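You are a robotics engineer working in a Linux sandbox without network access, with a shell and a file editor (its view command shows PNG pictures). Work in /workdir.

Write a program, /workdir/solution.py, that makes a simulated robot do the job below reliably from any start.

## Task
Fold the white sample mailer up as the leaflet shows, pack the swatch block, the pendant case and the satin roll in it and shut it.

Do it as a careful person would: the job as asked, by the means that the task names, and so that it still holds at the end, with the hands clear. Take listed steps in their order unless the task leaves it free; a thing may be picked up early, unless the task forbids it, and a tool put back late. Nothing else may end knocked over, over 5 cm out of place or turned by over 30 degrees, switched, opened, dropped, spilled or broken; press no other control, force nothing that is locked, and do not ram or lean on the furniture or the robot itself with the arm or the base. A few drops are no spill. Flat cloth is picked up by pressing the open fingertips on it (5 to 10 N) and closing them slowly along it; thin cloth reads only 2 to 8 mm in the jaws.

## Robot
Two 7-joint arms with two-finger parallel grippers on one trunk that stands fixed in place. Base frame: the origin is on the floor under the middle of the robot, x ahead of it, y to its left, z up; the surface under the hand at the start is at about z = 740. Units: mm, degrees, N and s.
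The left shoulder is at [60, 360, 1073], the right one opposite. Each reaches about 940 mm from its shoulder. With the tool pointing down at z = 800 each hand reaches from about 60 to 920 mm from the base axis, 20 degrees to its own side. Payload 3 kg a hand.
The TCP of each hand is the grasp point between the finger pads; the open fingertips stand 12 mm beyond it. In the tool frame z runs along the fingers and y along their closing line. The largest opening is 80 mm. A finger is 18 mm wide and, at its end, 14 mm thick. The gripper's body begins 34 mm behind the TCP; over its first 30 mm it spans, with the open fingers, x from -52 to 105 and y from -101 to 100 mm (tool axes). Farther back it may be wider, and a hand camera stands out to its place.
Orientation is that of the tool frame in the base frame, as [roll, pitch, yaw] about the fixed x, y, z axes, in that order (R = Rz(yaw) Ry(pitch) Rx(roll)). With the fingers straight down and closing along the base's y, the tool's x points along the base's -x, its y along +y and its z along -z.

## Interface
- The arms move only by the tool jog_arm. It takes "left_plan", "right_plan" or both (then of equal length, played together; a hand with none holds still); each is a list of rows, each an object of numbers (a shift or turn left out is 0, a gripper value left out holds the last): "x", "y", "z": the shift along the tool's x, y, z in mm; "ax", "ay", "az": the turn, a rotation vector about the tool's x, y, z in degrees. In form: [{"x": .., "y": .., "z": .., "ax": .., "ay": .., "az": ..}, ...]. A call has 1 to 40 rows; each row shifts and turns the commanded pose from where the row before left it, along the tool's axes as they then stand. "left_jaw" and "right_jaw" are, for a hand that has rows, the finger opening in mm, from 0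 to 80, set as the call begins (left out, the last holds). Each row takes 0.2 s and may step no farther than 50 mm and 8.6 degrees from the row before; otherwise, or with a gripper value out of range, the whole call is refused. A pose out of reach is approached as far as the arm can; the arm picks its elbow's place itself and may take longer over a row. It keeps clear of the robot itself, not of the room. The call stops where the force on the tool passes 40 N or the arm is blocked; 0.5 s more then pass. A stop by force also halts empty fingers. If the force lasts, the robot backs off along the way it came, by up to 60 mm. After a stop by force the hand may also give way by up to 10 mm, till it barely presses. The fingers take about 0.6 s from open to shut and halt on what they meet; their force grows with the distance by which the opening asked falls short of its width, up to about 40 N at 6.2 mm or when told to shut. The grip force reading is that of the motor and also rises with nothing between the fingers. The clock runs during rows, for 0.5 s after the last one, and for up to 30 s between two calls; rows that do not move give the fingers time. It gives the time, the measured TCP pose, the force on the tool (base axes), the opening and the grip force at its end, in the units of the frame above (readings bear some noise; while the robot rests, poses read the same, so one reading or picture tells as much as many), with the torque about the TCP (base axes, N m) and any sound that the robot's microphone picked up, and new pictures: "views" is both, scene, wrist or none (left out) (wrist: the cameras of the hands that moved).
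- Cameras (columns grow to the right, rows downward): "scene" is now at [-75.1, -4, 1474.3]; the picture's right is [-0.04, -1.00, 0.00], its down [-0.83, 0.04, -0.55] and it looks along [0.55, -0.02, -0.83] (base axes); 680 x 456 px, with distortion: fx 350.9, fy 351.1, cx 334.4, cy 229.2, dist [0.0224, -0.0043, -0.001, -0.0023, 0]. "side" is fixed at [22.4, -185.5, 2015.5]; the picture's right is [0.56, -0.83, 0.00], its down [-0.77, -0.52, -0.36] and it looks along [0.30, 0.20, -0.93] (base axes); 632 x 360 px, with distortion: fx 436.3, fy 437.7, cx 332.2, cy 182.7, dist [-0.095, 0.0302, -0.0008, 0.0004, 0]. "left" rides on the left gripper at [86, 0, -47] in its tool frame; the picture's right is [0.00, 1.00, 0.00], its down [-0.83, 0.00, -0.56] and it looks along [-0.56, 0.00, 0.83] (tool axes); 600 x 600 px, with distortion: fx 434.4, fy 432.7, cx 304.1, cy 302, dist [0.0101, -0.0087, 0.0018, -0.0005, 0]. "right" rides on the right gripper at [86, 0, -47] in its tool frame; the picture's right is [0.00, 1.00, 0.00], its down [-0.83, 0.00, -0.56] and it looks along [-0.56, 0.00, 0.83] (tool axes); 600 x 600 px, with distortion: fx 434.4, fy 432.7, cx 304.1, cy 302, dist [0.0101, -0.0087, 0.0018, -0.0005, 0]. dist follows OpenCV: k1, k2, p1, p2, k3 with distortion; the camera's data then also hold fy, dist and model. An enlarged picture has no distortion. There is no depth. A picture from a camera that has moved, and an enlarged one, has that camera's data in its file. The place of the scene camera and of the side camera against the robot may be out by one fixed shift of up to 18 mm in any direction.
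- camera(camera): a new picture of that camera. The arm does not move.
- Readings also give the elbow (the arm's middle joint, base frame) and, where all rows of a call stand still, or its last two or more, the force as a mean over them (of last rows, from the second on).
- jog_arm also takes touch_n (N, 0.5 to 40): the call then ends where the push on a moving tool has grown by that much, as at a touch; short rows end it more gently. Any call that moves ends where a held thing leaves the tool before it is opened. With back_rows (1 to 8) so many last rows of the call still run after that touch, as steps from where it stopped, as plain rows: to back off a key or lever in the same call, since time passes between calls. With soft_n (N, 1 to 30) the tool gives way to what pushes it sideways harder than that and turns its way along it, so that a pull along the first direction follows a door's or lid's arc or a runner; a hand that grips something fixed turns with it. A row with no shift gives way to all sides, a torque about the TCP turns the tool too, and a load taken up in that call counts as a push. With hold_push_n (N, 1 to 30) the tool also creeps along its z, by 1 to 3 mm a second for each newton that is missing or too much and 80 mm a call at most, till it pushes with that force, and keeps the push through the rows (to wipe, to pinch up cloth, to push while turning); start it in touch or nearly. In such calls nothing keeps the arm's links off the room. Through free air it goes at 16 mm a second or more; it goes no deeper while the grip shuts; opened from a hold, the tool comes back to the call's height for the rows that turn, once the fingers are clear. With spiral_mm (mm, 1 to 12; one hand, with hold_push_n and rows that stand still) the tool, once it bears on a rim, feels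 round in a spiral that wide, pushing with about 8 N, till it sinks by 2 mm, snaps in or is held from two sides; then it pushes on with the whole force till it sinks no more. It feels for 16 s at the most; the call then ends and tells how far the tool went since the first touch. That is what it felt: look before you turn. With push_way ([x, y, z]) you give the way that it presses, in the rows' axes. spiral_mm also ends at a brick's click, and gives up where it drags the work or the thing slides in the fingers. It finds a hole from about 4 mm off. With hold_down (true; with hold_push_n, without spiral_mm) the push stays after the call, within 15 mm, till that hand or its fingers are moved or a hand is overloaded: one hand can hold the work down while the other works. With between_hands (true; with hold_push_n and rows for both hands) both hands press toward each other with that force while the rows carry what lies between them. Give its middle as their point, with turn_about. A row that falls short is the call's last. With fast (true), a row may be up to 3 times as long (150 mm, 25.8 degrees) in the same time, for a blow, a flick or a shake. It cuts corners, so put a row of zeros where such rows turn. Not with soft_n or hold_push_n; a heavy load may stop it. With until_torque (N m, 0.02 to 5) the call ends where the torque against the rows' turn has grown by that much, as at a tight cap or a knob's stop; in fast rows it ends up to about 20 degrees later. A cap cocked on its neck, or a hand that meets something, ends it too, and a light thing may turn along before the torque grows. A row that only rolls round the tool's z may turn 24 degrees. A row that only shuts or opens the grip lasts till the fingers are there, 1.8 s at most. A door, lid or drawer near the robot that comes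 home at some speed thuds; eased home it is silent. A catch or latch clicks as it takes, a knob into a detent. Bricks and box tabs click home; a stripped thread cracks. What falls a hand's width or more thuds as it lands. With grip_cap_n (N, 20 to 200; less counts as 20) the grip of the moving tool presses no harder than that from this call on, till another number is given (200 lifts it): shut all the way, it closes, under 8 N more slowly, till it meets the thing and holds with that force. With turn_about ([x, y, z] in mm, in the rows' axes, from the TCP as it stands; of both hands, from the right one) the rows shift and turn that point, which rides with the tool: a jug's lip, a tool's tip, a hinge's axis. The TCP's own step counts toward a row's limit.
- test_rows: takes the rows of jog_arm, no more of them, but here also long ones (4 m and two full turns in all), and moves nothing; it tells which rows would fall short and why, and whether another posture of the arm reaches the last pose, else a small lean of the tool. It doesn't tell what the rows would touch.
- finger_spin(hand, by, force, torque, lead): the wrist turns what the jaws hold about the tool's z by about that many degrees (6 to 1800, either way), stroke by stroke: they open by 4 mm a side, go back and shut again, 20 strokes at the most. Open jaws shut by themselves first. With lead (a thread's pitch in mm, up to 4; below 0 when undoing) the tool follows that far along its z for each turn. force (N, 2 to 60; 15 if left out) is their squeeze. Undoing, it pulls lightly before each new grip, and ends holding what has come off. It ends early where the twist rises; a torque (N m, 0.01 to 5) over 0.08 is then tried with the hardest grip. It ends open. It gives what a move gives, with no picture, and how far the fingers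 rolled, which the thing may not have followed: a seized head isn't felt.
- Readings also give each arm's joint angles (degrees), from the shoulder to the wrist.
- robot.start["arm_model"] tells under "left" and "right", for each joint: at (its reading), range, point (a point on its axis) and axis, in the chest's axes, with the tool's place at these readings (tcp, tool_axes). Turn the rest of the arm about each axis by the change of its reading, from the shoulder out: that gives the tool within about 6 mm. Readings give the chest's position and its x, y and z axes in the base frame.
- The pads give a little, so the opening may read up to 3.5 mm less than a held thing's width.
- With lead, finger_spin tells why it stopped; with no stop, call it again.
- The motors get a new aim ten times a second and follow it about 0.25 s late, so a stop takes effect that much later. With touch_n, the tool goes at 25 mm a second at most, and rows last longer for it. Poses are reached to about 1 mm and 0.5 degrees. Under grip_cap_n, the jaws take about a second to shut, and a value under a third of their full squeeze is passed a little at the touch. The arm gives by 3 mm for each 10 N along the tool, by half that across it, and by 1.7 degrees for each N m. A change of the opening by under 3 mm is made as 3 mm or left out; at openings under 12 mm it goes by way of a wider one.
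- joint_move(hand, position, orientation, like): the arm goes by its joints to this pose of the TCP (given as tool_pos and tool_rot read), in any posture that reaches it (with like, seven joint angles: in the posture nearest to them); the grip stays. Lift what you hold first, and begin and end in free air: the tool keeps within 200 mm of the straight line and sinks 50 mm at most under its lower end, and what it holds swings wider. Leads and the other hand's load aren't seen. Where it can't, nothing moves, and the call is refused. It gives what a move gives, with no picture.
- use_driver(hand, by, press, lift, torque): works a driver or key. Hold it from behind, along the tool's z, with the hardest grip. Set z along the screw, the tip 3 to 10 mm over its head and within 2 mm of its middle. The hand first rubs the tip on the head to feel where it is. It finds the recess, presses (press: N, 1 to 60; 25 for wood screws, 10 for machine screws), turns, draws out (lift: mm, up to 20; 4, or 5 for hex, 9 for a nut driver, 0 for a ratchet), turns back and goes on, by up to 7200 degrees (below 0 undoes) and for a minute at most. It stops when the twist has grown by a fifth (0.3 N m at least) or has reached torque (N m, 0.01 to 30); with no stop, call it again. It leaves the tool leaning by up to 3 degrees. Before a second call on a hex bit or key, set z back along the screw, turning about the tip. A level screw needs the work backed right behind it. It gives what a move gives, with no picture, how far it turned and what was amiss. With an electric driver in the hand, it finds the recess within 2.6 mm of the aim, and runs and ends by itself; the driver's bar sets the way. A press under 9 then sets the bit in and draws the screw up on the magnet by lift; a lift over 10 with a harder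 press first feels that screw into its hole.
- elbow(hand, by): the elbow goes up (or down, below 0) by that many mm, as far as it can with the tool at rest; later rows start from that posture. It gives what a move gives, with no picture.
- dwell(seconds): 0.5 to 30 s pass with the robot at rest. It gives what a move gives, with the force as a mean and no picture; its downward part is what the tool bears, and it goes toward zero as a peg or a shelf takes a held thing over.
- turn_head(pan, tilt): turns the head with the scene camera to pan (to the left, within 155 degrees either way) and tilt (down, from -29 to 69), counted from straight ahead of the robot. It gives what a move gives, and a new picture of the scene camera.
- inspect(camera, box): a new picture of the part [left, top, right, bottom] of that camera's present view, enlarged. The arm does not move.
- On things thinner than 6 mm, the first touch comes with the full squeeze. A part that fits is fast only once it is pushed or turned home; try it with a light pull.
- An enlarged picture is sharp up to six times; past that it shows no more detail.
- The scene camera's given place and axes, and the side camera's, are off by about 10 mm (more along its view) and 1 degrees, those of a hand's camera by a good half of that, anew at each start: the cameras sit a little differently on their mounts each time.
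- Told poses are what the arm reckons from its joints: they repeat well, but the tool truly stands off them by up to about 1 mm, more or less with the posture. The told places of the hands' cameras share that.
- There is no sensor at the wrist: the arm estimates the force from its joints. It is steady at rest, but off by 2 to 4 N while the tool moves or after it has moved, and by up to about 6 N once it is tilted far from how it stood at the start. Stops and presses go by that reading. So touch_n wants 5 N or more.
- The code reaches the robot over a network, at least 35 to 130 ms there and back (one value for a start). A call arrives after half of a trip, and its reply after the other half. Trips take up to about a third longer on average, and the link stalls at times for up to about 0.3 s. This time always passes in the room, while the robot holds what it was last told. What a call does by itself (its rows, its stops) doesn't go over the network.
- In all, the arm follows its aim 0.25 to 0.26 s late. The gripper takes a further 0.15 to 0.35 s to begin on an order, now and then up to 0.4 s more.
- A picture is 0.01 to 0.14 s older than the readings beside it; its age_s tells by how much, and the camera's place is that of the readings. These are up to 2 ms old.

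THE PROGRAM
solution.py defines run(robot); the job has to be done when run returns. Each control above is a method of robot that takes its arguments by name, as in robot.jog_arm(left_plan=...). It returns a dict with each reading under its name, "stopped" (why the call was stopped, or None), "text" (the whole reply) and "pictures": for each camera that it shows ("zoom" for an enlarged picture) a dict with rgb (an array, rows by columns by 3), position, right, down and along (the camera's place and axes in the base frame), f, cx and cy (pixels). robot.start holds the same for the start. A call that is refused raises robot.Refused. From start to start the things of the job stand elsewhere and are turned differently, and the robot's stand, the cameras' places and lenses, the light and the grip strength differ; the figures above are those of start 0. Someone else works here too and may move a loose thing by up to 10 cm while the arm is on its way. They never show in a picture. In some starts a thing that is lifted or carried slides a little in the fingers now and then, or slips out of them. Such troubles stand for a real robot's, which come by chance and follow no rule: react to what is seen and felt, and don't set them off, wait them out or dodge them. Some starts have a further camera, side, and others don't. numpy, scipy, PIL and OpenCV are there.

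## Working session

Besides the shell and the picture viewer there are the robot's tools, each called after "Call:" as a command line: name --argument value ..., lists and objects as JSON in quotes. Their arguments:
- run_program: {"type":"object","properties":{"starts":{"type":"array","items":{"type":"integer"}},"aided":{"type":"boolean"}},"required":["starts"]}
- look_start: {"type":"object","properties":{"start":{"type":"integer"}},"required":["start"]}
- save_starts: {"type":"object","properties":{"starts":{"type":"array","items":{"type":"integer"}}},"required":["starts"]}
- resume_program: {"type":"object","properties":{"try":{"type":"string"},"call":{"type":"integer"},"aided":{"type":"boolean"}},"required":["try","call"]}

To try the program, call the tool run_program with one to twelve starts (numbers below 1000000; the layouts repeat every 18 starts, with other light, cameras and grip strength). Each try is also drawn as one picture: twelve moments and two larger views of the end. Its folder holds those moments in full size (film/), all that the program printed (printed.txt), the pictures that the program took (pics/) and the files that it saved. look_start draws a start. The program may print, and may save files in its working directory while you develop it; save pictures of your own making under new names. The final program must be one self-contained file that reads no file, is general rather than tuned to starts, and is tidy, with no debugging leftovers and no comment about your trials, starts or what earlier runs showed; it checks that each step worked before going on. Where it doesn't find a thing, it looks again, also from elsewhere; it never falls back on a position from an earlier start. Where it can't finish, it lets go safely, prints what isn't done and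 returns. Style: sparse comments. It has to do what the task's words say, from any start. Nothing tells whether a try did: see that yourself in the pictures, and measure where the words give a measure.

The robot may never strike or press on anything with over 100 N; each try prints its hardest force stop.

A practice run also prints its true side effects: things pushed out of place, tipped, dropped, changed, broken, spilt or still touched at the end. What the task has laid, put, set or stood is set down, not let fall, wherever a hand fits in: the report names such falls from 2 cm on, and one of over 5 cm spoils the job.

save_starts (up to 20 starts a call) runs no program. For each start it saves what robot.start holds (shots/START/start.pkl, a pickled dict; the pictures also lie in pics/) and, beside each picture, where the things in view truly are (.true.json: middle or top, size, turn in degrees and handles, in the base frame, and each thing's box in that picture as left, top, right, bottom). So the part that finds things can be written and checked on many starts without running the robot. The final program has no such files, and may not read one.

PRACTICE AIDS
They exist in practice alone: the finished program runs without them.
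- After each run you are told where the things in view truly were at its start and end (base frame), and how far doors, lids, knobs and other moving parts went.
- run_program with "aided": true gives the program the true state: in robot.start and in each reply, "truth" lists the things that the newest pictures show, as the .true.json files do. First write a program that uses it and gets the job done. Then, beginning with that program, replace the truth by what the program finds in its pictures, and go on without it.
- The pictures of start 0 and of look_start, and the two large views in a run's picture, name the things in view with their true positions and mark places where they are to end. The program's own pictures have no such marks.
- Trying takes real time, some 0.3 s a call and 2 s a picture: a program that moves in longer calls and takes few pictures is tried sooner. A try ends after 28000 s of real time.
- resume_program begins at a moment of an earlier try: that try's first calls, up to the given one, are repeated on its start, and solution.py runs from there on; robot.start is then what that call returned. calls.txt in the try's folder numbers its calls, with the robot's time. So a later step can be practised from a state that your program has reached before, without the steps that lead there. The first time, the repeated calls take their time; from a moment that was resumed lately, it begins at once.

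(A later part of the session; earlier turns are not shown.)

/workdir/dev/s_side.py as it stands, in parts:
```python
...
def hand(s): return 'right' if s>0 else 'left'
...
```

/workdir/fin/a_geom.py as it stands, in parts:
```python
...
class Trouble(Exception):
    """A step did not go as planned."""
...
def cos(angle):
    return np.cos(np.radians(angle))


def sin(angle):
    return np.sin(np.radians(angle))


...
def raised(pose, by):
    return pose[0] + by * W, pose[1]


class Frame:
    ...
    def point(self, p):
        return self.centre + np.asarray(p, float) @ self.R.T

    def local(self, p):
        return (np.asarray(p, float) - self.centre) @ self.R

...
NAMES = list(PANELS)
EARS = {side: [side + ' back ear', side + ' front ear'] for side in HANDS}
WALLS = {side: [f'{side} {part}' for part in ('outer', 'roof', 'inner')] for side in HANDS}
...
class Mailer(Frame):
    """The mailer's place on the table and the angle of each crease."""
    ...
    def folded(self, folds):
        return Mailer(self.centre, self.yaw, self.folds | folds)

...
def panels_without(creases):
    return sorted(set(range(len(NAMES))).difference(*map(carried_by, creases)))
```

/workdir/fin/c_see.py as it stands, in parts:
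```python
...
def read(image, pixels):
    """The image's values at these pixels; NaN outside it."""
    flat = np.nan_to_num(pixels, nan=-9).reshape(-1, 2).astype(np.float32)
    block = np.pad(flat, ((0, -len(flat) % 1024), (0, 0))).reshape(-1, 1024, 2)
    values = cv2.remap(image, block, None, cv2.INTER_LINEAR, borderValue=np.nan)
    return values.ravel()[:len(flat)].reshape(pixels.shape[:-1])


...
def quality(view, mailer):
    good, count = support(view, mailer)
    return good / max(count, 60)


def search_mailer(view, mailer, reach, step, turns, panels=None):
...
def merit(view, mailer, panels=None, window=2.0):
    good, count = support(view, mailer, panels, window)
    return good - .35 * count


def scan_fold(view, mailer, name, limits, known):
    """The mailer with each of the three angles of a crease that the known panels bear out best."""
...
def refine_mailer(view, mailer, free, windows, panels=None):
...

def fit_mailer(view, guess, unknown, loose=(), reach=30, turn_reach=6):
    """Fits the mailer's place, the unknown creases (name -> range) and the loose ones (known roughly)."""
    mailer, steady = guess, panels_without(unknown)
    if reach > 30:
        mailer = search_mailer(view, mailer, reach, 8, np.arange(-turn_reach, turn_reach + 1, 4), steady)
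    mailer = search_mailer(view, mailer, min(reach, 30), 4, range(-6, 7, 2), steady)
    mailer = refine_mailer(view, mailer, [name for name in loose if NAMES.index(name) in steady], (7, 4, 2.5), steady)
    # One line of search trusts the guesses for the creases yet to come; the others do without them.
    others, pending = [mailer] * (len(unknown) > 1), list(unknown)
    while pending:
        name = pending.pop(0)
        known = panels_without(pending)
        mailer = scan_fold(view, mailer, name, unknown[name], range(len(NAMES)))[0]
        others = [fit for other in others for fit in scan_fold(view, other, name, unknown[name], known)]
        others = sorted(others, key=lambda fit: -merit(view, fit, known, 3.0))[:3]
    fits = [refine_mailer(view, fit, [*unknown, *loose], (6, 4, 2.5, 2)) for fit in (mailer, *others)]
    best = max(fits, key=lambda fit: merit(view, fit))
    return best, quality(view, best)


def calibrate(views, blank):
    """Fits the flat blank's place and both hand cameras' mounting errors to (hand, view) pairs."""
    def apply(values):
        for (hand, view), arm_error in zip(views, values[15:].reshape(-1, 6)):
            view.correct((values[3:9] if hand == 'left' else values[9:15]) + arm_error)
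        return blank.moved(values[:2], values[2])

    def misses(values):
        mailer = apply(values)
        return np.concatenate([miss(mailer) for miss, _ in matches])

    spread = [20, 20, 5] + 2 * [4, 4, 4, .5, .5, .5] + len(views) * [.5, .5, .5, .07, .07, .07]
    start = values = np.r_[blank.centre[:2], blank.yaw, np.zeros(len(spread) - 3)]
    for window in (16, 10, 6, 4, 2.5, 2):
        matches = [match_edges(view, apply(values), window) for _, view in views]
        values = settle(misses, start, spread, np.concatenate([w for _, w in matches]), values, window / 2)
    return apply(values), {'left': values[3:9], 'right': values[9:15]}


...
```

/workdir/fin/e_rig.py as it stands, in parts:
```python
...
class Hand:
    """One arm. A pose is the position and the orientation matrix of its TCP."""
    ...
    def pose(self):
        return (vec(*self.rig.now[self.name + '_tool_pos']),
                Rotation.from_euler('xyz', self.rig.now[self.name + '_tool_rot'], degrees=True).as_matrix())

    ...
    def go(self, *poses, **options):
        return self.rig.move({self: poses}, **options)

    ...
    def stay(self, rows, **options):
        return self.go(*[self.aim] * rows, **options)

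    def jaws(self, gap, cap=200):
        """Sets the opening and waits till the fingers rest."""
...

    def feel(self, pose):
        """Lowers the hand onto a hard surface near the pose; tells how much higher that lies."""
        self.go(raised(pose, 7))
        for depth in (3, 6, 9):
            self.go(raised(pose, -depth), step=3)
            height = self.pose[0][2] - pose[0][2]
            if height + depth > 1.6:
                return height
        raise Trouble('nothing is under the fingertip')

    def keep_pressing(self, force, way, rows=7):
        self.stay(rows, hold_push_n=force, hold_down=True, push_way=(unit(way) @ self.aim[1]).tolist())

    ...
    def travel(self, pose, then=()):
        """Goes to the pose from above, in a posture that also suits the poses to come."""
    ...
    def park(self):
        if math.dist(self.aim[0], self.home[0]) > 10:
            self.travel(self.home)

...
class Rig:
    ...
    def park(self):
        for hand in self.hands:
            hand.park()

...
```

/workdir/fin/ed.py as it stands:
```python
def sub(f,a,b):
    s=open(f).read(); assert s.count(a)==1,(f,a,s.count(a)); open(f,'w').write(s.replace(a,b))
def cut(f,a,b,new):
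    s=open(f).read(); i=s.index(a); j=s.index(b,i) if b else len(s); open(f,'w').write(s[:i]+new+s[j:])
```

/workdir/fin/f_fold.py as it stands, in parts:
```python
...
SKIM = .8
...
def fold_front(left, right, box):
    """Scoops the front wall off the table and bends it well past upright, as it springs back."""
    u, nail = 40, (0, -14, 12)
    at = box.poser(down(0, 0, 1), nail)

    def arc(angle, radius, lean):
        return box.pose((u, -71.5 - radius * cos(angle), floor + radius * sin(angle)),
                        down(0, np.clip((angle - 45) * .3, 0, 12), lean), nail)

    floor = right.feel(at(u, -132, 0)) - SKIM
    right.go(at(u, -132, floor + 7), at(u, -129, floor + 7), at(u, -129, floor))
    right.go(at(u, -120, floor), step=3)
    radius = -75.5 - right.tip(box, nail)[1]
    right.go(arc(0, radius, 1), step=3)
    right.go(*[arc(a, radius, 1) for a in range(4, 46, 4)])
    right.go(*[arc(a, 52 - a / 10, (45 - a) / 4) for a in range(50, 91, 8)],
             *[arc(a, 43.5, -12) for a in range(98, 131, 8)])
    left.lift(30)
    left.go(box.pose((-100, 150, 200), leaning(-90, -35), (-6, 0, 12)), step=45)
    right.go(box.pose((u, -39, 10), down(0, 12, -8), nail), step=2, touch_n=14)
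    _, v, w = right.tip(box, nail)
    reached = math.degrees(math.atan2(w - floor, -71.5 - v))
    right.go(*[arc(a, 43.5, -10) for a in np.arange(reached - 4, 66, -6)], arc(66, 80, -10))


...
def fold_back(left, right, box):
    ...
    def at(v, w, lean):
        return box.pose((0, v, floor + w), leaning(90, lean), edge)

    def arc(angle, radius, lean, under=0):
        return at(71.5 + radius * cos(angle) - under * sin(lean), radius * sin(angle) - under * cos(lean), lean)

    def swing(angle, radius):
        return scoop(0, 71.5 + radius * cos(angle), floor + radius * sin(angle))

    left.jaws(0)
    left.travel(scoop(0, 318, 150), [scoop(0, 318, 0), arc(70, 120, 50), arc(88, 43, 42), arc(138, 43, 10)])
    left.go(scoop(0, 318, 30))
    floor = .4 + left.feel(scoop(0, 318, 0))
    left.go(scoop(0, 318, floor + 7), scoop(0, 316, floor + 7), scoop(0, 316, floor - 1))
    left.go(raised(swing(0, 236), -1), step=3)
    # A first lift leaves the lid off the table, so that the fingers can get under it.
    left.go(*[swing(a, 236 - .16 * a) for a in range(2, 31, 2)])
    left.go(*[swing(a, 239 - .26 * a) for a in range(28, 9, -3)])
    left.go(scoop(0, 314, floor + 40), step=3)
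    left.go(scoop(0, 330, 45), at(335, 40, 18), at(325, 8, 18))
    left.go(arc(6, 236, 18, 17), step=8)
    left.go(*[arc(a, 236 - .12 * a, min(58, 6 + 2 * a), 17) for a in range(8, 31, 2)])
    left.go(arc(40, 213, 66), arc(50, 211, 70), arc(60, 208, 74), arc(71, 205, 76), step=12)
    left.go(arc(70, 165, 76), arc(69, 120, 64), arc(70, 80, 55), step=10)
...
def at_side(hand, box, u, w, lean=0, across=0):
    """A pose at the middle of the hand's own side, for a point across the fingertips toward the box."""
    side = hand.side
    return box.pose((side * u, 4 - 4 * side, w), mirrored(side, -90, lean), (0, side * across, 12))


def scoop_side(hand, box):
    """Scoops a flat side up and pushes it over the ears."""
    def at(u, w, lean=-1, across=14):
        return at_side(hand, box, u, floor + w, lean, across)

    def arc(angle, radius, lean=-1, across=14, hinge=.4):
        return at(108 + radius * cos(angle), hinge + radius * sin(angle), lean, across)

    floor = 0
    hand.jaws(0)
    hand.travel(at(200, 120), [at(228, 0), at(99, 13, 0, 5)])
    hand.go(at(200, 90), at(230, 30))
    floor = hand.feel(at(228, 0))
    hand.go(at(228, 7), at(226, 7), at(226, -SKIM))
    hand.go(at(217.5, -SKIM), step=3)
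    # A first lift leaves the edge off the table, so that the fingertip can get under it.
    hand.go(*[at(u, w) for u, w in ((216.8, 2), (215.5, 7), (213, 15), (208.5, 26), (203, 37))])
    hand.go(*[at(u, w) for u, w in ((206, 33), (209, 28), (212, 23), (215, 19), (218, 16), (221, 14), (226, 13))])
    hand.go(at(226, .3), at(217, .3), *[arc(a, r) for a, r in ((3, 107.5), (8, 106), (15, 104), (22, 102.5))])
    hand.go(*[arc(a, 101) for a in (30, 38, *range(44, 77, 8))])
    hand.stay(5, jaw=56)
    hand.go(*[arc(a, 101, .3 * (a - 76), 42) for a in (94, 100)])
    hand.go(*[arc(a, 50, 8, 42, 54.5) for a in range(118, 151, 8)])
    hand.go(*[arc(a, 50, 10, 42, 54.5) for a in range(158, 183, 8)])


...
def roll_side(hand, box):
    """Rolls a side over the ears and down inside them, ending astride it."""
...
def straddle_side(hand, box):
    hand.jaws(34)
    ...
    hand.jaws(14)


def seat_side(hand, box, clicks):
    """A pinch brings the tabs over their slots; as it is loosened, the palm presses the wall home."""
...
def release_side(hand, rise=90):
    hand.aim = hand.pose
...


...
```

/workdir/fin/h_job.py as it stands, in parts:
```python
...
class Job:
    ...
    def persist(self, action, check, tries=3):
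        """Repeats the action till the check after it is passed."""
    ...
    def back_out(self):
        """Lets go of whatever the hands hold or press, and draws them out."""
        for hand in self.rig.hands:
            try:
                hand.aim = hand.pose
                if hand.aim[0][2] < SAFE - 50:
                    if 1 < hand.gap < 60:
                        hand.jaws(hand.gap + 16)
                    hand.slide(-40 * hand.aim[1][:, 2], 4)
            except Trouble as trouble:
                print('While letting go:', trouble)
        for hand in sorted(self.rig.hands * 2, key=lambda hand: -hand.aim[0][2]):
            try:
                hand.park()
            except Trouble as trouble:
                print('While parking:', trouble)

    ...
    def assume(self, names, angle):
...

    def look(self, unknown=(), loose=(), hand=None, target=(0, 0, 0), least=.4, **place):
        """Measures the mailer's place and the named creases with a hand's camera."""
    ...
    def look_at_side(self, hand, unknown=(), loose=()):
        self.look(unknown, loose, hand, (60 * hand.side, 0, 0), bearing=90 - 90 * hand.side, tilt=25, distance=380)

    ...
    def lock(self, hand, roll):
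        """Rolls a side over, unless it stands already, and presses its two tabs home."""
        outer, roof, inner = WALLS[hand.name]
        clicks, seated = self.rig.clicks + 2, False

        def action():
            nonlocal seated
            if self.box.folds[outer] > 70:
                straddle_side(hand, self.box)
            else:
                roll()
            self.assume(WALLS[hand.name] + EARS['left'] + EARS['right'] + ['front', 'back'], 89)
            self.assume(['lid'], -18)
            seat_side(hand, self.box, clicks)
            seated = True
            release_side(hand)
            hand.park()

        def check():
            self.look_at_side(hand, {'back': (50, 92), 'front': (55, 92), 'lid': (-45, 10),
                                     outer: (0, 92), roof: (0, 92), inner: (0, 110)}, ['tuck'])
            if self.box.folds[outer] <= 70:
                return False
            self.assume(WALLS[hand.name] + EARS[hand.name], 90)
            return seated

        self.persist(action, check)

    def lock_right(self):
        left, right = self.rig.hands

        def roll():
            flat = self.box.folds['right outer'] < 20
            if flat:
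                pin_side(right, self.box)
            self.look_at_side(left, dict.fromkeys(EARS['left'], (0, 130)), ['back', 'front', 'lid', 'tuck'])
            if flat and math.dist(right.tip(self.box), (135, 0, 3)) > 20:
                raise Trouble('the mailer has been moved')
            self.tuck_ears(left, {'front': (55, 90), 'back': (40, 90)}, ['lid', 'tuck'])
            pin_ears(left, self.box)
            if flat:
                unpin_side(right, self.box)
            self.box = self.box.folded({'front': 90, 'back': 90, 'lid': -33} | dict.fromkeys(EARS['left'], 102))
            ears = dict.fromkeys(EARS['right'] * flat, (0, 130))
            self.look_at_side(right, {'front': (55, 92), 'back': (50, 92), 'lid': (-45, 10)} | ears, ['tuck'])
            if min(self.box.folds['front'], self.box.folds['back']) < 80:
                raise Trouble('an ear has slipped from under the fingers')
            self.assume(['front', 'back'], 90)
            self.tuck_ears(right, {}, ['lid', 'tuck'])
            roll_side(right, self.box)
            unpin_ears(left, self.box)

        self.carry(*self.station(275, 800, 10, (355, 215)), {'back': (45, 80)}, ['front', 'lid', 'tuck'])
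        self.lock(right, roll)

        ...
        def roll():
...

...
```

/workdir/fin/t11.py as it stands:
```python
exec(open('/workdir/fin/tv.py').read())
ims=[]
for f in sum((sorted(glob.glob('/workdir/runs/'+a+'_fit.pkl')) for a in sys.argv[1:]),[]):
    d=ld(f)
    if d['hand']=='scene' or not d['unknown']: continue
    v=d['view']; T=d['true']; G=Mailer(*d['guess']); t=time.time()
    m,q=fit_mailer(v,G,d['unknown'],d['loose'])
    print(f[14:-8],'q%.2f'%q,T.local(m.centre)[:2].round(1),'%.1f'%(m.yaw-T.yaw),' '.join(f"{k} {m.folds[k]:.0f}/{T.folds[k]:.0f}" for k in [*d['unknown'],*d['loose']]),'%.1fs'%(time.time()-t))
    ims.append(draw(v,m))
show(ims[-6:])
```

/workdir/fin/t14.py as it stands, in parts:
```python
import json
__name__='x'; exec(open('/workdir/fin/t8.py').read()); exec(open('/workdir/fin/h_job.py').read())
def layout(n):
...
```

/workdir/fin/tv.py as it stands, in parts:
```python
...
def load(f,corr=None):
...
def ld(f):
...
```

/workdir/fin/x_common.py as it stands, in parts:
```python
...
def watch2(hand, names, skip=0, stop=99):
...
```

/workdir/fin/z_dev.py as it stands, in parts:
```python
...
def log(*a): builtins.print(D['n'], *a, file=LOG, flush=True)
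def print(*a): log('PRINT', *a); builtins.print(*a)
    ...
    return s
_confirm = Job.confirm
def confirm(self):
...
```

```bash
cd /workdir; W=200 fin/lg 1
```

```text
== runs/104_start15 192 367.7 s camera
172 > roll_side right
178 2 [-0.0, 0.7, -0.0] m [0.5 0.5] [-3.0, 2.0, -1.0] tip [243.7, -0.2, 30.6] lag [-0.2, -0.2, 0.4]
180 1 [-0.0, 0.7, -0.0] m [0.5 0.5] [-1.0, 0.0, -1.0] tip [241.3, 0.5, 7.5] lag [-0.6, 0.5, 0.3]
182 1 [-0.0, 0.7, -0.0] m [0.5 0.5] [1.0, -1.0, 6.0] tip [241.9, 0.1, 0.9] lag [-0.0, 0.1, 3.7]
184 3 [-0.0, 0.7, -0.0] m [0.5 0.5] [1.0, 0.0, -0.0] tip [240.1, -0.5, 1.2] lag [0.2, -0.6, 1.1]
186 1 [0.0, 0.5, -0.0] m [0.5 0.5] [4.0, 1.0, 4.0] tip [232.3, -0.2, 0.8] lag [0.9, -0.2, 0.7]
188 5 [4.3, 17.9, 15.2] m [-0.5  0.4] [10.0, 0.0, -0.0] tip [220.0, -0.5, 37.8] lag [3.0, -0.5, -0.1]
190 7 [0.4, 4.4, 1.8] m [-0.5  0.4] [0.0, -0.0, -0.0] tip [239.4, -0.1, 13.6] lag [-0.5, -0.2, -0.3]
192 6 [10.8, 15.7, 12.0] m [-0.5  0.4] [3.0, -2.0, -1.0] tip [219.0, -0.5, 39.3] lag [1.9, -0.5, -0.4]
192 T enough
```

```bash
cd /workdir; sed -n 64,112p runs/102_start2/calls.txt | tr '\n' ';'; echo; python3 - <<'E'
import json,glob
for s in range(18):
    T={}
    for f in glob.glob(f'/workdir/shots/{s}/pics/*.true.json')+glob.glob(f'/workdir/shots/{s}/*.true.json'):
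        d=json.load(open(f)); d=d if isinstance(d,list) else d.get('things',d)
        for t in d: T[t['name']]=t
    print(s,[(n,t.get('centre') or t.get('middle'),t.get('size')) for n,t in T.items() if 'mailer' not in n and n not in ('swatch block','pendant case','satin roll','sample board','leaflet','mailing box lid')])
E
```

```text
64 122.4 s camera;65 124.2 s joint_move;66 126.7 s jog_arm;67 130.2 s joint_move;68 131.7 s jog_arm;69 134.1 s jog_arm;70 134.8 s jog_arm;71 135.8 s jog_arm;72 137.7 s jog_arm;73 137.8 s camera;74 141.0 s jog_arm;75 143.4 s joint_move;76 144.9 s jog_arm;77 146.4 s jog_arm;78 147.9 s jog_arm;79 149.3 s jog_arm;80 150.7 s jog_arm;81 152.5 s jog_arm;82 153.8 s jog_arm;83 155.2 s jog_arm;84 156.9 s jog_arm;85 159.7 s joint_move;86 161.4 s jog_arm;87 163.1 s joint_move;88 165.6 s joint_move;89 165.7 s camera;90 170.0 s joint_move;91 171.3 s jog_arm;92 174.1 s joint_move;93 175.7 s jog_arm;94 177.2 s jog_arm;95 178.0 s jog_arm;96 178.9 s jog_arm;97 180.9 s jog_arm;98 180.9 s camera;99 183.1 s jog_arm;100 184.8 s joint_move;101 186.3 s jog_arm;102 187.7 s jog_arm;103 188.6 s jog_arm;104 190.0 s jog_arm;105 191.9 s jog_arm;106 193.1 s jog_arm;107 196.7 s jog_arm;108 198.6 s jog_arm;109 200.0 s jog_arm;110 204.0 s jog_arm;111 205.3 s jog_arm;112 208.3 s jog_arm;
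0 []
1 [('mailing box', [690.0, -374.0, 781.0], [350.0, 330.0, 82.0])]
2 [('mailing box', [741.0, -187.0, 781.0], [350.0, 330.0, 82.0])]
3 []
4 []
5 [('mailing box', [785.0, -315.0, 781.0], [350.0, 330.0, 82.0])]
6 []
7 [('mailing box', [763.0, -214.0, 781.0], [350.0, 330.0, 82.0])]
8 []
9 []
10 []
11 []
12 []
13 []
14 []
15 []
16 []
17 []
```

```bash
cd /workdir/fin; cat ed.py; python3 - <<'E'
exec(open('ed.py').read())
cut('e_rig.py','    def feel(self, pose):','    def keep_pressing','''    def feel(self, pose, outward=W):
        """Brings the fingertip up against something hard near the pose; tells how much farther out that lies."""
        p, R = pose
        self.go((p + 7 * outward, R))
        for depth in (3, 6, 9):
            self.go((p - depth * outward, R), step=3)
            found = (self.pose[0] - p) @ outward
            if found + depth > 1.6:
                return found
        raise Trouble('the fingertip meets nothing')

    def feel_edge(self, box, pose, outward):
        """Feels for an edge of the mailer, and corrects the mailer's place by it."""
        outward = box.R @ outward
        box.centre = box.centre + self.feel(pose, outward) * outward

''')
sub('f_fold.py','''    floor = right.feel(at(u, -132, 0)) - SKIM
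    right.go(at(u, -132, floor + 7), at(u, -129, floor + 7), at(u, -129, floor))
''','''    # The table may end close by, so its height is felt on the card.
    floor = right.feel(at(u, -117, 3)) - SKIM
    right.go(at(u, -117, floor + 10), at(u, -129, floor + 10), at(u, -129, floor + 4), at(u, -129, floor + 1.3))
''')
sub('f_fold.py','''    floor = .4 + left.feel(scoop(0, 318, 0))
    left.go(scoop(0, 318, floor + 7), scoop(0, 316, floor + 7), scoop(0, 316, floor - 1))
    left.go(raised(swing(0, 236), -1), step=3)
''','''    floor = .4 + left.feel(scoop(0, 318, 0))
    left.go(scoop(0, 318, floor - 1))
    left.feel_edge(box, scoop(0, 310, floor - 1), V)
''')
cut('f_fold.py','    hand.go(at(228, 7), at(226, 7)','    hand.go(*[arc(a, 101) for','''    hand.go(at(228, -SKIM))
    hand.feel_edge(box, at(218.3, -SKIM), hand.side * U)
    # A first lift leaves the edge off the table, so that the fingertip gets a better hold on it.
    hand.go(*[at(u, w) for u, w in ((216.5, -SKIM), (216.2, 2), (215.3, 7), (213, 15), (208.5, 26), (203, 37))])
    hand.go(*[at(u, w) for u, w in ((206, 33), (209, 28), (212, 23), (215, 19), (218, 16), (221, 14), (226, 13))])
    hand.go(at(226, 3), at(226, .3))
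    hand.feel_edge(box, at(218, .3), hand.side * U)
    hand.go(at(216, .3), *[arc(a, r) for a, r in ((3, 107.3), (8, 106), (15, 104), (22, 102.5))])
''')
E
grep -n "def feel" -A3 e_rig.py | head; sed -n '/^def scoop_side/,/^def catch/p' f_fold.py | sed -n 10,28p
cp x_common.py x1.py; cat >> x1.py <<'E'
def run(robot):
    j=Job(robot); watch2(j.right,WALLS['right'],5,15); j.box.centre=j.box.point((3,0,0)); c=j.box.centre
    try: roll_side(j.right,j.box)
    except Trouble as e: log('T',e,j.box.local(c))
E
./mk run=102_start15 at=roll_side extra=x1.py
```

```text
def sub(f,a,b):
    s=open(f).read(); assert s.count(a)==1,(f,a,s.count(a)); open(f,'w').write(s.replace(a,b))
def cut(f,a,b,new):
    s=open(f).read(); i=s.index(a); j=s.index(b,i) if b else len(s); open(f,'w').write(s[:i]+new+s[j:])
74:    def feel(self, pose, outward=W):
75-        """Brings the fingertip up against something hard near the pose; tells how much farther out that lies."""
76-        p, R = pose
77-        self.go((p + 7 * outward, R))
--
85:    def feel_edge(self, box, pose, outward):
86-        """Feels for an edge of the mailer, and corrects the mailer's place by it."""
87-        outward = box.R @ outward
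88-        box.centre = box.centre + self.feel(pose, outward) * outward
    hand.jaws(0)
    hand.travel(at(200, 120), [at(228, 0), at(99, 13, 0, 5)])
    hand.go(at(200, 90), at(230, 30))
    floor = hand.feel(at(228, 0))
    hand.go(at(228, -SKIM))
    hand.feel_edge(box, at(218.3, -SKIM), hand.side * U)
    # A first lift leaves the edge off the table, so that the fingertip gets a better hold on it.
    hand.go(*[at(u, w) for u, w in ((216.5, -SKIM), (216.2, 2), (215.3, 7), (213, 15), (208.5, 26), (203, 37))])
    hand.go(*[at(u, w) for u, w in ((206, 33), (209, 28), (212, 23), (215, 19), (218, 16), (221, 14), (226, 13))])
    hand.go(at(226, 3), at(226, .3))
    hand.feel_edge(box, at(218, .3), hand.side * U)
    hand.go(at(216, .3), *[arc(a, r) for a, r in ((3, 107.3), (8, 106), (15, 104), (22, 102.5))])
    hand.go(*[arc(a, 101) for a in (30, 38, *range(44, 77, 8))])
    hand.stay(5, jaw=56)
    hand.go(*[arc(a, 101, .3 * (a - 76), 42) for a in (94, 100)])
    hand.go(*[arc(a, 50, 8, 42, 54.5) for a in range(118, 151, 8)])
    hand.go(*[arc(a, 50, 10, 42, 54.5) for a in range(158, 183, 8)])


resume 102_start15 172
```

Call:
resume_program --try "102_start15" --call 172 --aided true

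```text
start 15: the program ran to its end; ended at 371 s after 26 calls; force stops 0; side effects: sample mailer left front ear is still touched; sample mailer left back ear is still touched; sample mailer right inner is still touched; sample mailer lid is still touched; sample mailer left dust is still touched; picture: runs/105_start15/film.png
truly, at the start (base frame, mm): white sample mailer middle [325.0, 29.0, 741.0], turned -87.0 degrees; swatch block middle [280.0, -282.0, 758.0], turned 98.0 degrees; white sample mailer inside top [329.0, 29.0, 743.0], turned -87.0 degrees; pendant case middle [364.0, -275.0, 758.0], turned 91.0 degrees; satin roll middle [449.0, -268.0, 758.0], turned 95.0 degrees; white sample mailer lid middle [519.0, 39.0, 741.0], turned to 0.0 degrees (shut 90.0, open 0.0); white sample mailer tuck flap middle [612.0, 44.0, 741.0], turned to 0.0 degrees (shut 90.0, open 0.0); white sample mailer right lid wing middle [529.0, -77.0, 741.0], turned to 0.0 degrees (shut 90.0, open 0.0); white sample mailer back wall middle [423.0, 34.0, 741.0], turned to -0.0 degrees (shut 90.0, open 0.0); white sample mailer left lid wing middle [516.0, 156.0, 741.0], turned to 0.0 degrees (shut 90.0, open 0.0); sample board middle [364.0, -275.0, 744.0], turned 95.0 degrees; leaflet middle [788.0, 179.0, 873.0], turned -88.0 degrees; white sample mailer right back ear middle [429.0, -103.0, 741.0], turned to 0.0 degrees (shut 90.0, open 0.0); white sample mailer left back ear middle [414.0, 171.0, 741.0], turned to 0.0 degrees (shut 90.0, open 0.0); white sample mailer right inner wall middle [336.0, -165.0, 741.0], turned to 0.0 degrees (shut 90.0, open 0.0); white sample mailer right outer wall middle [332.0, -106.0, 741.0], turned to 0.0 degrees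 (shut 90.0, open 0.0)
truly, at the end (base frame, mm): white sample mailer middle [427.0, 198.0, 741.0], turned -90.0 degrees; swatch block middle [280.0, -282.0, 758.0], turned 98.0 degrees; white sample mailer inside top [431.0, 198.0, 743.0], turned -90.0 degrees; pendant case middle [364.0, -275.0, 758.0], turned 91.0 degrees; satin roll middle [449.0, -268.0, 758.0], turned 95.0 degrees; white sample mailer right inner wall middle [426.0, 4.0, 746.0], turned to 1.9 degrees (shut 90.0, open 0.0); white sample mailer left front ear middle [388.0, 295.0, 766.0], turned to 105.1 degrees (shut 90.0, open 0.0); white sample mailer left back ear middle [468.0, 295.0, 766.0], turned to 104.3 degrees (shut 90.0, open 0.0); white sample mailer right wall top middle [426.0, 33.0, 742.0], turned to 5.1 degrees (shut 90.0, open 0.0); white sample mailer left outer wall middle [428.0, 333.0, 742.0], turned to 0.1 degrees (shut 90.0, open 0.0); white sample mailer left wall top middle [428.0, 363.0, 742.0], turned to -0.0 degrees (shut 90.0, open 0.0); white sample mailer right outer wall middle [426.0, 63.0, 742.0], turned to 0.4 degrees (shut 90.0, open 0.0); white sample mailer left inner wall middle [429.0, 392.0, 742.0], turned to -0.0 degrees (shut 90.0, open 0.0); white sample mailer front wall middle [356.0, 199.0, 768.0], turned to 91.0 degrees (shut 90.0, open 0.0); white sample mailer back wall middle [498.0, 198.0, 768.0], turned to 91.5 degrees (shut 90.0, open 0.0); white sample mailer left lid wing middle [539.0, 314.0, 855.0], turned to 0.2 degrees (shut 90.0, open 0.0)
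truly, parts that move: white sample mailer lid turns from 90 (shut) to 0 (open) degrees: 0 at the start, -35.5 to 0 on the way, -35.5 at the end; white sample mailer tuck flap turns from 90 (shut) to 0 (open) degrees: 0 at the start, 0 to 0 on the way, 0 at the end; white sample mailer right lid wing turns from 90 (shut) to 0 (open) degrees: 0 at the start, 0 to 0.2 on the way, 0.2 at the end; white sample mailer back wall turns from 90 (shut) to 0 (open) degrees: -0 at the start, -0 to 91.5 on the way, 91.5 at the end; white sample mailer left lid wing turns from 90 (shut) to 0 (open) degrees: 0 at the start, 0 to 0.2 on the way, 0.2 at the end; white sample mailer right back ear turns from 90 (shut) to 0 (open) degrees: 0 at the start, 0 to 90.2 on the way, 90.2 at the end; white sample mailer left back ear turns from 90 (shut) to 0 (open) degrees: 0 at the start, 0 to 104.3 on the way, 104.3 at the end; white sample mailer right inner wall turns from 90 (shut) to 0 (open) degrees: 0 at the start, 0 to 15.2 on the way, 1.9 at the end
```

```bash
cd /workdir; W=200 fin/lg 1
```

```text
== runs/105_start15 198 370.5 s camera
172 > roll_side right
180 1 [-0.0, 0.7, -0.0] m [-2.5  0.5] [2.0, 0.0, 5.0] tip [242.1, -0.3, 0.9] lag [0.1, -0.3, 3.7]
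182 1 [-0.0, 0.7, -0.0] m [-2.5  0.5] [-0.0, 2.0, 0.0] tip [242.1, -0.3, 0.9] lag [0.1, -0.3, 0.8]
184 1 [-0.0, 0.7, -0.0] m [-2.5  0.5] [2.0, 1.0, -0.0] tip [239.7, -0.0, 1.0] lag [0.4, -0.0, 0.9]
186 1 [0.0, 0.5, -0.0] m [-2.5  0.5] [3.0, 1.0, 2.0] tip [229.5, 0.1, 1.0] lag [0.2, 0.1, 0.9]
188 1 [0.0, 0.5, -0.0] m [-2.5  0.5] [9.0, 1.0, 4.0] tip [229.4, 0.0, 1.0] lag [3.1, 0.1, 0.9]
190 6 [3.7, 18.6, 15.2] m [-0.5  0.4] [10.0, -2.0, 0.0] tip [220.0, -0.7, 37.0] lag [2.9, -0.7, -0.9]
192 7 [0.5, 5.0, 1.9] m [-0.5  0.4] [-1.0, -0.0, -0.0] tip [239.7, -0.3, 14.0] lag [-0.3, -0.3, 0.1]
194 2 [0.5, 5.0, 1.9] m [-0.5  0.4] [-2.0, 2.0, -1.0] tip [239.7, -0.4, 1.1] lag [-0.3, -0.4, -0.1]
196 1 [0.5, 5.0, 1.9] m [-0.5  0.4] [-2.0, 2.0, -1.0] tip [239.0, 0.5, 1.3] lag [-0.0, 0.5, 0.1]
198 1 [0.4, 5.1, 1.9] m [-0.5  0.4] [5.0, 3.0, 2.0] tip [230.7, -0.5, 1.1] lag [1.6, -0.5, -0.1]
198 T enough [2.9 0.  0. ]
```

```bash
cd /workdir/fin; python3 - <<'E'
exec(open('ed.py').read())
sub('f_fold.py','hand.feel_edge(box, at(218, .3), hand.side * U)','hand.feel_edge(box, at(217.3, .3), hand.side * U)')
cut('c_see.py','def fit_mailer(','def calibrate(','''def scan_folds(view, mailer, unknown):
    """Likely angles of the unknown creases: one trusts the guesses for creases yet to come, the others do not."""
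    others, pending = [mailer] * (len(unknown) > 1), list(unknown)
    while pending:
        name = pending.pop(0)
        known = panels_without(pending)
        mailer = scan_fold(view, mailer, name, unknown[name], range(len(NAMES)))[0]
        others = [fit for other in others for fit in scan_fold(view, other, name, unknown[name], known)]
        others = sorted(others, key=lambda fit: -merit(view, fit, known, 3.0))[:3]
    return [mailer, *others]


def fit_mailer(view, guess, unknown, loose=(), reach=30, turn_reach=6):
    """Fits the mailer's place, the unknown creases (name -> range) and the loose ones (known roughly)."""
    found, steady = guess, panels_without(unknown)
    if reach > 30:
        found = search_mailer(view, found, reach, 8, np.arange(-turn_reach, turn_reach + 1, 4), steady)
    found = search_mailer(view, found, min(reach, 30), 4, range(-6, 7, 2), steady)
    found = refine_mailer(view, found, [name for name in loose if NAMES.index(name) in steady], (7, 4, 2.5), steady)
    places = [found, guess] if math.dist(found.centre, guess.centre) > 3 else [found]
    fits = [refine_mailer(view, fit, [*unknown, *loose], (6, 4, 2.5, 2))
            for place in places for fit in scan_folds(view, place, unknown)]
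    best = max(fits, key=lambda fit: merit(view, fit))
    return best, quality(view, best)


''')
E
cd ..; python3 fin/t11.py '102_start2/2[0-9][0-9]' '094_start2/3[0-9][0-9]'
```

```text
102_start2/200 q0.85 [ 0.9 -0.2] -0.1 right back ear 89/88 right front ear 89/87 lid -33/-33 tuck -3/-3 1.2s
102_start2/240 q0.90 [ 0.6 -0.2] 0.0 back 64/65 front 74/77 lid -14/-15 right outer -1/0 right roof 32/8 right inner 52/-1 tuck -2/-1 7.4s
102_start2/256 q0.62 [-0.2 -6.5] 0.2 back 53/64 front 81/77 lid -2/-15 right outer 33/0 right roof 0/8 right inner 52/-1 tuck -3/-1 7.1s
102_start2/272 q0.89 [0.  0.4] -0.1 back 65/65 front 73/77 lid -15/-15 right outer 1/0 right roof 30/8 right inner 55/-1 tuck -2/-1 6.9s
094_start2/313 q0.66 [ 1.5 -3.3] -0.2 back 83/88 front 91/91 lid -13/-20 right outer 73/90 right roof 16/89 right inner 86/90 tuck -2/-1 7.3s
094_start2/317 q0.67 [ 1.5 -3.4] -0.1 back 83/88 front 91/91 lid -13/-20 right outer 73/90 right roof 16/89 right inner 86/90 tuck -2/-1 7.3s
094_start2/321 q0.79 [0.2 0.6] -0.3 back 86/88 front 92/91 lid -17/-20 right outer 89/90 right roof 27/89 right inner 0/90 tuck -2/-1 7.5s
094_start2/335 q0.83 [ 0.3 -0.9] 0.4 left back ear 89/88 left front ear 88/86 lid -17/-19 tuck -3/-1 1.6s
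094_start2/371 q0.77 [1.  0.1] 0.6 back 89/87 front 87/91 lid -21/-19 left outer 52/52 left roof 42/56 left inner 66/56 tuck -1/-1 4.1s
094_start2/385 q0.83 [0.7 1.1] 0.5 left back ear 65/89 left front ear 95/88 lid -20/-19 tuck 1/-1 1.5s
```

```bash
cd /workdir/fin; python3 - <<'E'
exec(open('ed.py').read())
sub('c_see.py','''def calibrate(views, blank):''','''def fit_side(view, mailer, side):
    """A side may lie flat, be half raised, have sprung open, be hooked over its ears or stand."""
    outer, roof, inner = WALLS[side]
    shapes = [mailer.folded({roof: a, inner: b}) for a, b in ((4, 2), (14, 10), (30, 25), (52, 52), (70, 108), (89, 90))]
    fits = [refine_mailer(view, scan_fold(view, shape, outer, (0, 92), range(len(NAMES)))[0], WALLS[side], (6, 4, 2.5))
            for shape in shapes]
    return max(fits, key=lambda fit: merit(view, fit))


def calibrate(views, blank):''')
sub('h_job.py','''        self.look(unknown, loose, hand, (60''','''        return self.look(unknown, loose, hand, (60''')
cut('h_job.py','''        outer, roof, inner = WALLS[hand.name]
        clicks''','    def lock_right','''        outer, clicks, seated = hand.name + ' outer', self.rig.clicks + 2, False

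        def action():
            nonlocal seated
            if self.box.folds[outer] > 70:
                straddle_side(hand, self.box)
            else:
                roll()
            self.assume(WALLS[hand.name] + EARS['left'] + EARS['right'] + ['front', 'back'], 89)
            self.assume(['lid'], -18)
            seat_side(hand, self.box, clicks)
            seated = True
            release_side(hand)
            hand.park()

        def check():
            if seated:
                self.look_at_side(hand, {'lid': (-45, 10)}, ['tuck'])
            else:
                unknown = {'back': (50, 92), 'front': (55, 92), 'lid': (-45, 10), outer: (0, 92)}
                self.box = fit_side(self.look_at_side(hand, unknown, ['tuck']), self.box, hand.name)
            return seated

        self.persist(action, check)

''')
sub('h_job.py','''                self.box = fit_side(self.look_at_side(hand, unknown, ['tuck']), self.box, hand.name)
''','''                view = self.look_at_side(hand, unknown, ['tuck'])
                self.box = fit_side(view, self.box, hand.name)
''')
cut('f_fold.py','def scoop_side(hand, box):','    hand.stay(5, jaw=56)','''def lift_edge(hand, box):
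    """Gets the fingertip a hold on the edge of a flat side; tells the table's height."""
    def at(u, w):
        return at_side(hand, box, u, floor + w, -1, 14)

    floor = 0
    hand.go(at(230, 30))
    floor = hand.feel(at(228, 0))
    hand.go(at(228, -SKIM))
    hand.feel_edge(box, at(218.3, -SKIM), hand.side * U)
    # A first lift leaves the edge off the table, so that it is met higher up on the finger.
    hand.go(*[at(u, w) for u, w in ((216.5, -SKIM), (216.2, 2), (215.3, 7), (213, 15), (208.5, 26), (203, 37))])
    hand.go(*[at(u, w) for u, w in ((206, 33), (209, 28), (212, 23), (215, 19), (218, 16), (221, 14), (226, 13))])
    hand.go(at(226, 3), at(226, .3))
    hand.feel_edge(box, at(217.3, .3), hand.side * U)
    hand.go(at(216, .3))
    return floor


def scoop_side(hand, box):
    """Scoops a side up and pushes it over the ears."""
    def arc(angle, radius, lean=-1, across=14, hinge=.4):
        return at_side(hand, box, 108 + radius * cos(angle), floor + hinge + radius * sin(angle), lean, across)

    folds = np.cumsum([box.folds[name] for name in WALLS[hand.name]])
    floor, start = 0, math.degrees(math.atan2(sin(folds) @ (53, 7, 50) - 12, cos(folds) @ (53, 7, 50)))
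    hand.jaws(0)
    hand.travel(arc(53, 150), [arc(0, 120), at_side(hand, box, 99, 13, 0, 5)])
    hand.go(arc(44, 129))
    if start < 3:
        floor = lift_edge(hand, box)
    else:
        hand.go(arc(start + 10, 125), arc(start, 120))
    hand.go(*[arc(a, np.interp(a, (3, 8, 22, 30), (107.3, 106, 102.5, 101)))
              for a in (3, 8, 15, 22, 30, 38, *range(44, 77, 8)) if a >= start])
''')
E
sed -n '/^def scoop_side/,/^def catch/p' f_fold.py | tail -12
cat > t15.py <<'E'
exec(open('/workdir/fin/tv.py').read())
for f in sum((sorted(glob.glob('/workdir/runs/'+a+'_fit.pkl')) for a in sys.argv[1:]),[]):
    d=ld(f); side=d['hand']
    if side+' outer' not in d['unknown']: continue
    v=d['view']; T=d['true']; G=Mailer(*d['guess']); t=time.time()
    m,q=fit_mailer(v,G,{k:r for k,r in d['unknown'].items() if k not in WALLS[side][1:]},d['loose']); m=fit_side(v,m,side)
    print(f[14:-8],'q%.2f %.2f'%(q,quality(v,m)),T.local(m.centre)[:2].round(1),'%.1f'%(m.yaw-T.yaw),' '.join(f"{k[-5:]} {m.folds[k]:.0f}/{T.folds[k]:.0f}" for k in d['unknown']),'%.1fs'%(time.time()-t))
E
cd ..; python3 fin/t15.py '102_start2/2[0-9][0-9]' '09*/[0-9][0-9][0-9]' '102_start15/[0-9][0-9][0-9]'
```

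```text
        floor = lift_edge(hand, box)
    else:
        hand.go(arc(start + 10, 125), arc(start, 120))
    hand.go(*[arc(a, np.interp(a, (3, 8, 22, 30), (107.3, 106, 102.5, 101)))
              for a in (3, 8, 15, 22, 30, 38, *range(44, 77, 8)) if a >= start])
    hand.stay(5, jaw=56)
    hand.go(*[arc(a, 101, .3 * (a - 76), 42) for a in (94, 100)])
    hand.go(*[arc(a, 50, 8, 42, 54.5) for a in range(118, 151, 8)])
    hand.go(*[arc(a, 50, 10, 42, 54.5) for a in range(158, 183, 8)])


def catch_side(hand, box):
102_start2/240 q0.76 0.91 [ 0.7 -0.5] 0.1 back 63/65 front 74/77 lid -13/-15 outer -0/0  roof 5/8 inner 3/-1 5.4s
102_start2/256 q0.86 0.84 [ 0.4 -1.3] 0.3 back 62/64 front 76/77 lid -11/-15 outer -0/0  roof 5/8 inner 3/-1 5.2s
102_start2/272 q0.93 0.91 [0.1 0.3] -0.0 back 65/65 front 73/77 lid -14/-15 outer -0/0  roof 4/8 inner 2/-1 4.9s
094_start0/219 q0.87 0.87 [-0.9 -0.7] -0.1 back 88/87 front 84/88 lid -13/-12 outer 90/90  roof 52/89 inner 52/90 5.3s
094_start0/283 q0.87 0.86 [ 0.2 -0.5] -0.4 back 90/89 front 86/89 lid -13/-12 outer 90/90  roof 52/90 inner 52/90 3.0s
094_start15/245 q0.72 0.81 [0.  0.1] -0.9 back 84/84 front 81/84 lid -16/-15 outer 89/90  roof 30/70 inner 25/108 3.5s
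094_start15/309 q0.83 0.83 [ 0.1 -1.3] -0.3 back 90/89 front 86/89 lid -16/-15 outer 90/90  roof 52/90 inner 52/89 3.0s
094_start2/279 q0.76 0.84 [-0.  -0.3] -0.4 back 87/87 front 84/88 lid -11/-12 outer 90/89  roof 52/90 inner 52/90 5.5s
094_start2/313 q0.62 0.66 [ 0.6 -5.4] -0.4 back 81/88 front 94/91 lid -13/-20 outer 72/90  roof 12/89 inner 10/90 5.7s
094_start2/317 q0.63 0.67 [ 0.7 -5.2] -0.4 back 81/88 front 94/91 lid -13/-20 outer 72/90  roof 12/89 inner 10/90 5.8s
094_start2/321 q0.76 0.80 [0.2 0.6] -0.3 back 86/88 front 92/91 lid -17/-20 outer 90/90  roof 52/89 inner 52/90 5.7s
094_start2/371 q0.60 0.76 [0.9 0.6] 0.5 back 89/87 front 86/91 lid -21/-19 outer 52/52  roof 51/56 inner 52/56 3.4s
094_start2/401 q0.82 0.82 [ 0.6 -0.1] -0.1 back 88/87 front 87/90 lid -20/-19 outer 52/52  roof 50/50 inner 52/50 5.9s
094_start2/431 q0.80 0.81 [0.  0.7] 0.3 back 87/87 front 86/89 lid -19/-19 outer 52/52  roof 50/50 inner 52/50 5.9s
102_start15/213 q0.92 0.91 [-0.1 -0.7] -0.1 back 87/87 front 84/88 lid -18/-18 outer 90/89  roof 30/89 inner 25/90 6.0s
102_start15/275 q0.85 0.86 [ 0.3 -1.7] -0.5 back 90/89 front 86/89 lid -18/-17 outer 90/90  roof 52/93 inner 52/87 3.1s
```

```bash
cd /workdir; cut -c1-200 runs/102_start4/log.txt | head -30; awk '$1>=318 && $1<=362' runs/102_start15/log.txt | cut -c1-200
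```

```text
4 FIT scene q0.92 [510. 143.] -106 mv [-7. -6.] err [19.6  5.7] 1.6
6 FIT right q0.88 [511. 167.] -107 mv [-24.  -6.] err [-4.3  0.1] 0.8
17 FIT scene q0.93 [510. 143.] -106 mv [20.  5.] err [19.4  5.8] 1.5
21 > raise_front
21 > pin_for_front left right
32 > fold_front left right
36 PRINT Backing out: nothing is under the fingertip
39 SHORT ['right hand out of reach, approached as far as the arm can: row 4 (row 4: the arm would meet the other arm; short by 33.0 mm and 0.0 degrees)']
39 PRINT While parking: a place is out of reach
40 SHORT ['right hand out of reach, approached as far as the arm can: row 1 (row 1: the arm would meet the other arm; short by 40.0 mm and 0.0 degrees)']
40 PRINT While parking: a place is out of reach
44 FIT left q0.98 [512. 164.] -108 mv [-0.  0.] err [-0.5  2. ] 0.4 F 0/0
47 > pin_for_front left right
58 > fold_front left right
62 PRINT Backing out: nothing is under the fingertip
65 SHORT ['right hand out of reach, approached as far as the arm can: row 4 (row 4: the arm would meet the other arm; short by 31.0 mm and 0.0 degrees)']
65 PRINT While parking: a place is out of reach
66 SHORT ['right hand out of reach, approached as far as the arm can: row 1 (row 1: the arm would meet the other arm; short by 39.0 mm and 0.0 degrees)']
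66 PRINT While parking: a place is out of reach
70 FIT left q0.98 [511. 164.] -108 mv [ 0. -1.] err [-0.1  1.4] 0.4 F 0/0
73 > pin_for_front left right
84 > fold_front left right
88 PRINT Backing out: nothing is under the fingertip
91 SHORT ['right hand out of reach, approached as far as the arm can: row 4 (row 4: the arm would meet the other arm; short by 29.0 mm and 0.0 degrees)']
91 PRINT While parking: a place is out of reach
92 SHORT ['right hand out of reach, approached as far as the arm can: row 1 (row 1: the arm would meet the other arm; short by 38.0 mm and 0.0 degrees)']
92 PRINT While parking: a place is out of reach
96 FIT left q0.99 [512. 164.] -108 mv [-0.  0.] err [-0.5  1.5] 0.4 F -0/0
99 PRINT Stopped: it did not work in several tries. Not done: fold the front wall up; fold the back wall up; fold the ears in and lock the right side; lock the left side; pack the samples; fold the wi
324 FIT left q0.68 [428. 201.] -92 mv [1. 1.] err [ 0.7 -2.3] -0.6 lid -19/-17
324 SPOT swatch [431. 246.] top 765  box [-45.   3.] err [-1.5 -1.1] 4 a -1
324 SPOT pendan [399. 162.] top 764  box [ 40. -28.] err [-2.   1.1] 3 a 0
325 > pack satin roll
330 SPOT satin  [ 448. -266.] top 768  box [466.  33.] err [-1.1  2.5] 1 a -0
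332 SPOT satin  [ 448. -266.] top 768  box [466.  33.] err [-0.7  2.2] 1 a -0
332 > pick right satin roll
336 PRINT Backing out: the satin roll is not between the fingers
341 FIT left q0.69 [428. 202.] -92 mv [-1. -0.] err [-0.1 -2.4] -0.7 lid -19/-17
341 SPOT swatch [431. 246.] top 765  box [-44.   3.] err [-1.6 -0.7] 4 a -1
341 SPOT pendan [399. 162.] top 764  box [ 40. -27.] err [-2.   1.4] 3 a 0
347 SPOT satin  [ 384. -250.] top 768  box [453. -30.] err [1.1 1.8] 1 a -0
349 SPOT satin  [ 384. -250.] top 768  box [453. -30.] err [1.2 2. ] 1 a -0
349 > pick right satin roll
354   < pick None ('r', [453.3, -29.8, 17.3], 50.7)
357 > set_down right satin roll
```

```bash
cd /workdir/fin; python3 - <<'E'
exec(open('ed.py').read())
sub('h_job.py','sorted(self.rig.hands * 2, key=lambda hand: -hand.aim[0][2]):','sorted(self.rig.hands, key=lambda hand: -hand.aim[0][2]) * 2:')
sub('z_dev.py',"_confirm = Job.confirm","""_edge = Hand.feel_edge
def feel_edge(self, box, pose, outward):
    c = box.centre; _edge(self, box, pose, outward); log('EDGE %.1f' % (-box.local(c) @ outward))
Hand.feel_edge = feel_edge
_confirm = Job.confirm""")
E
./mk
```

```text
(no output)
```

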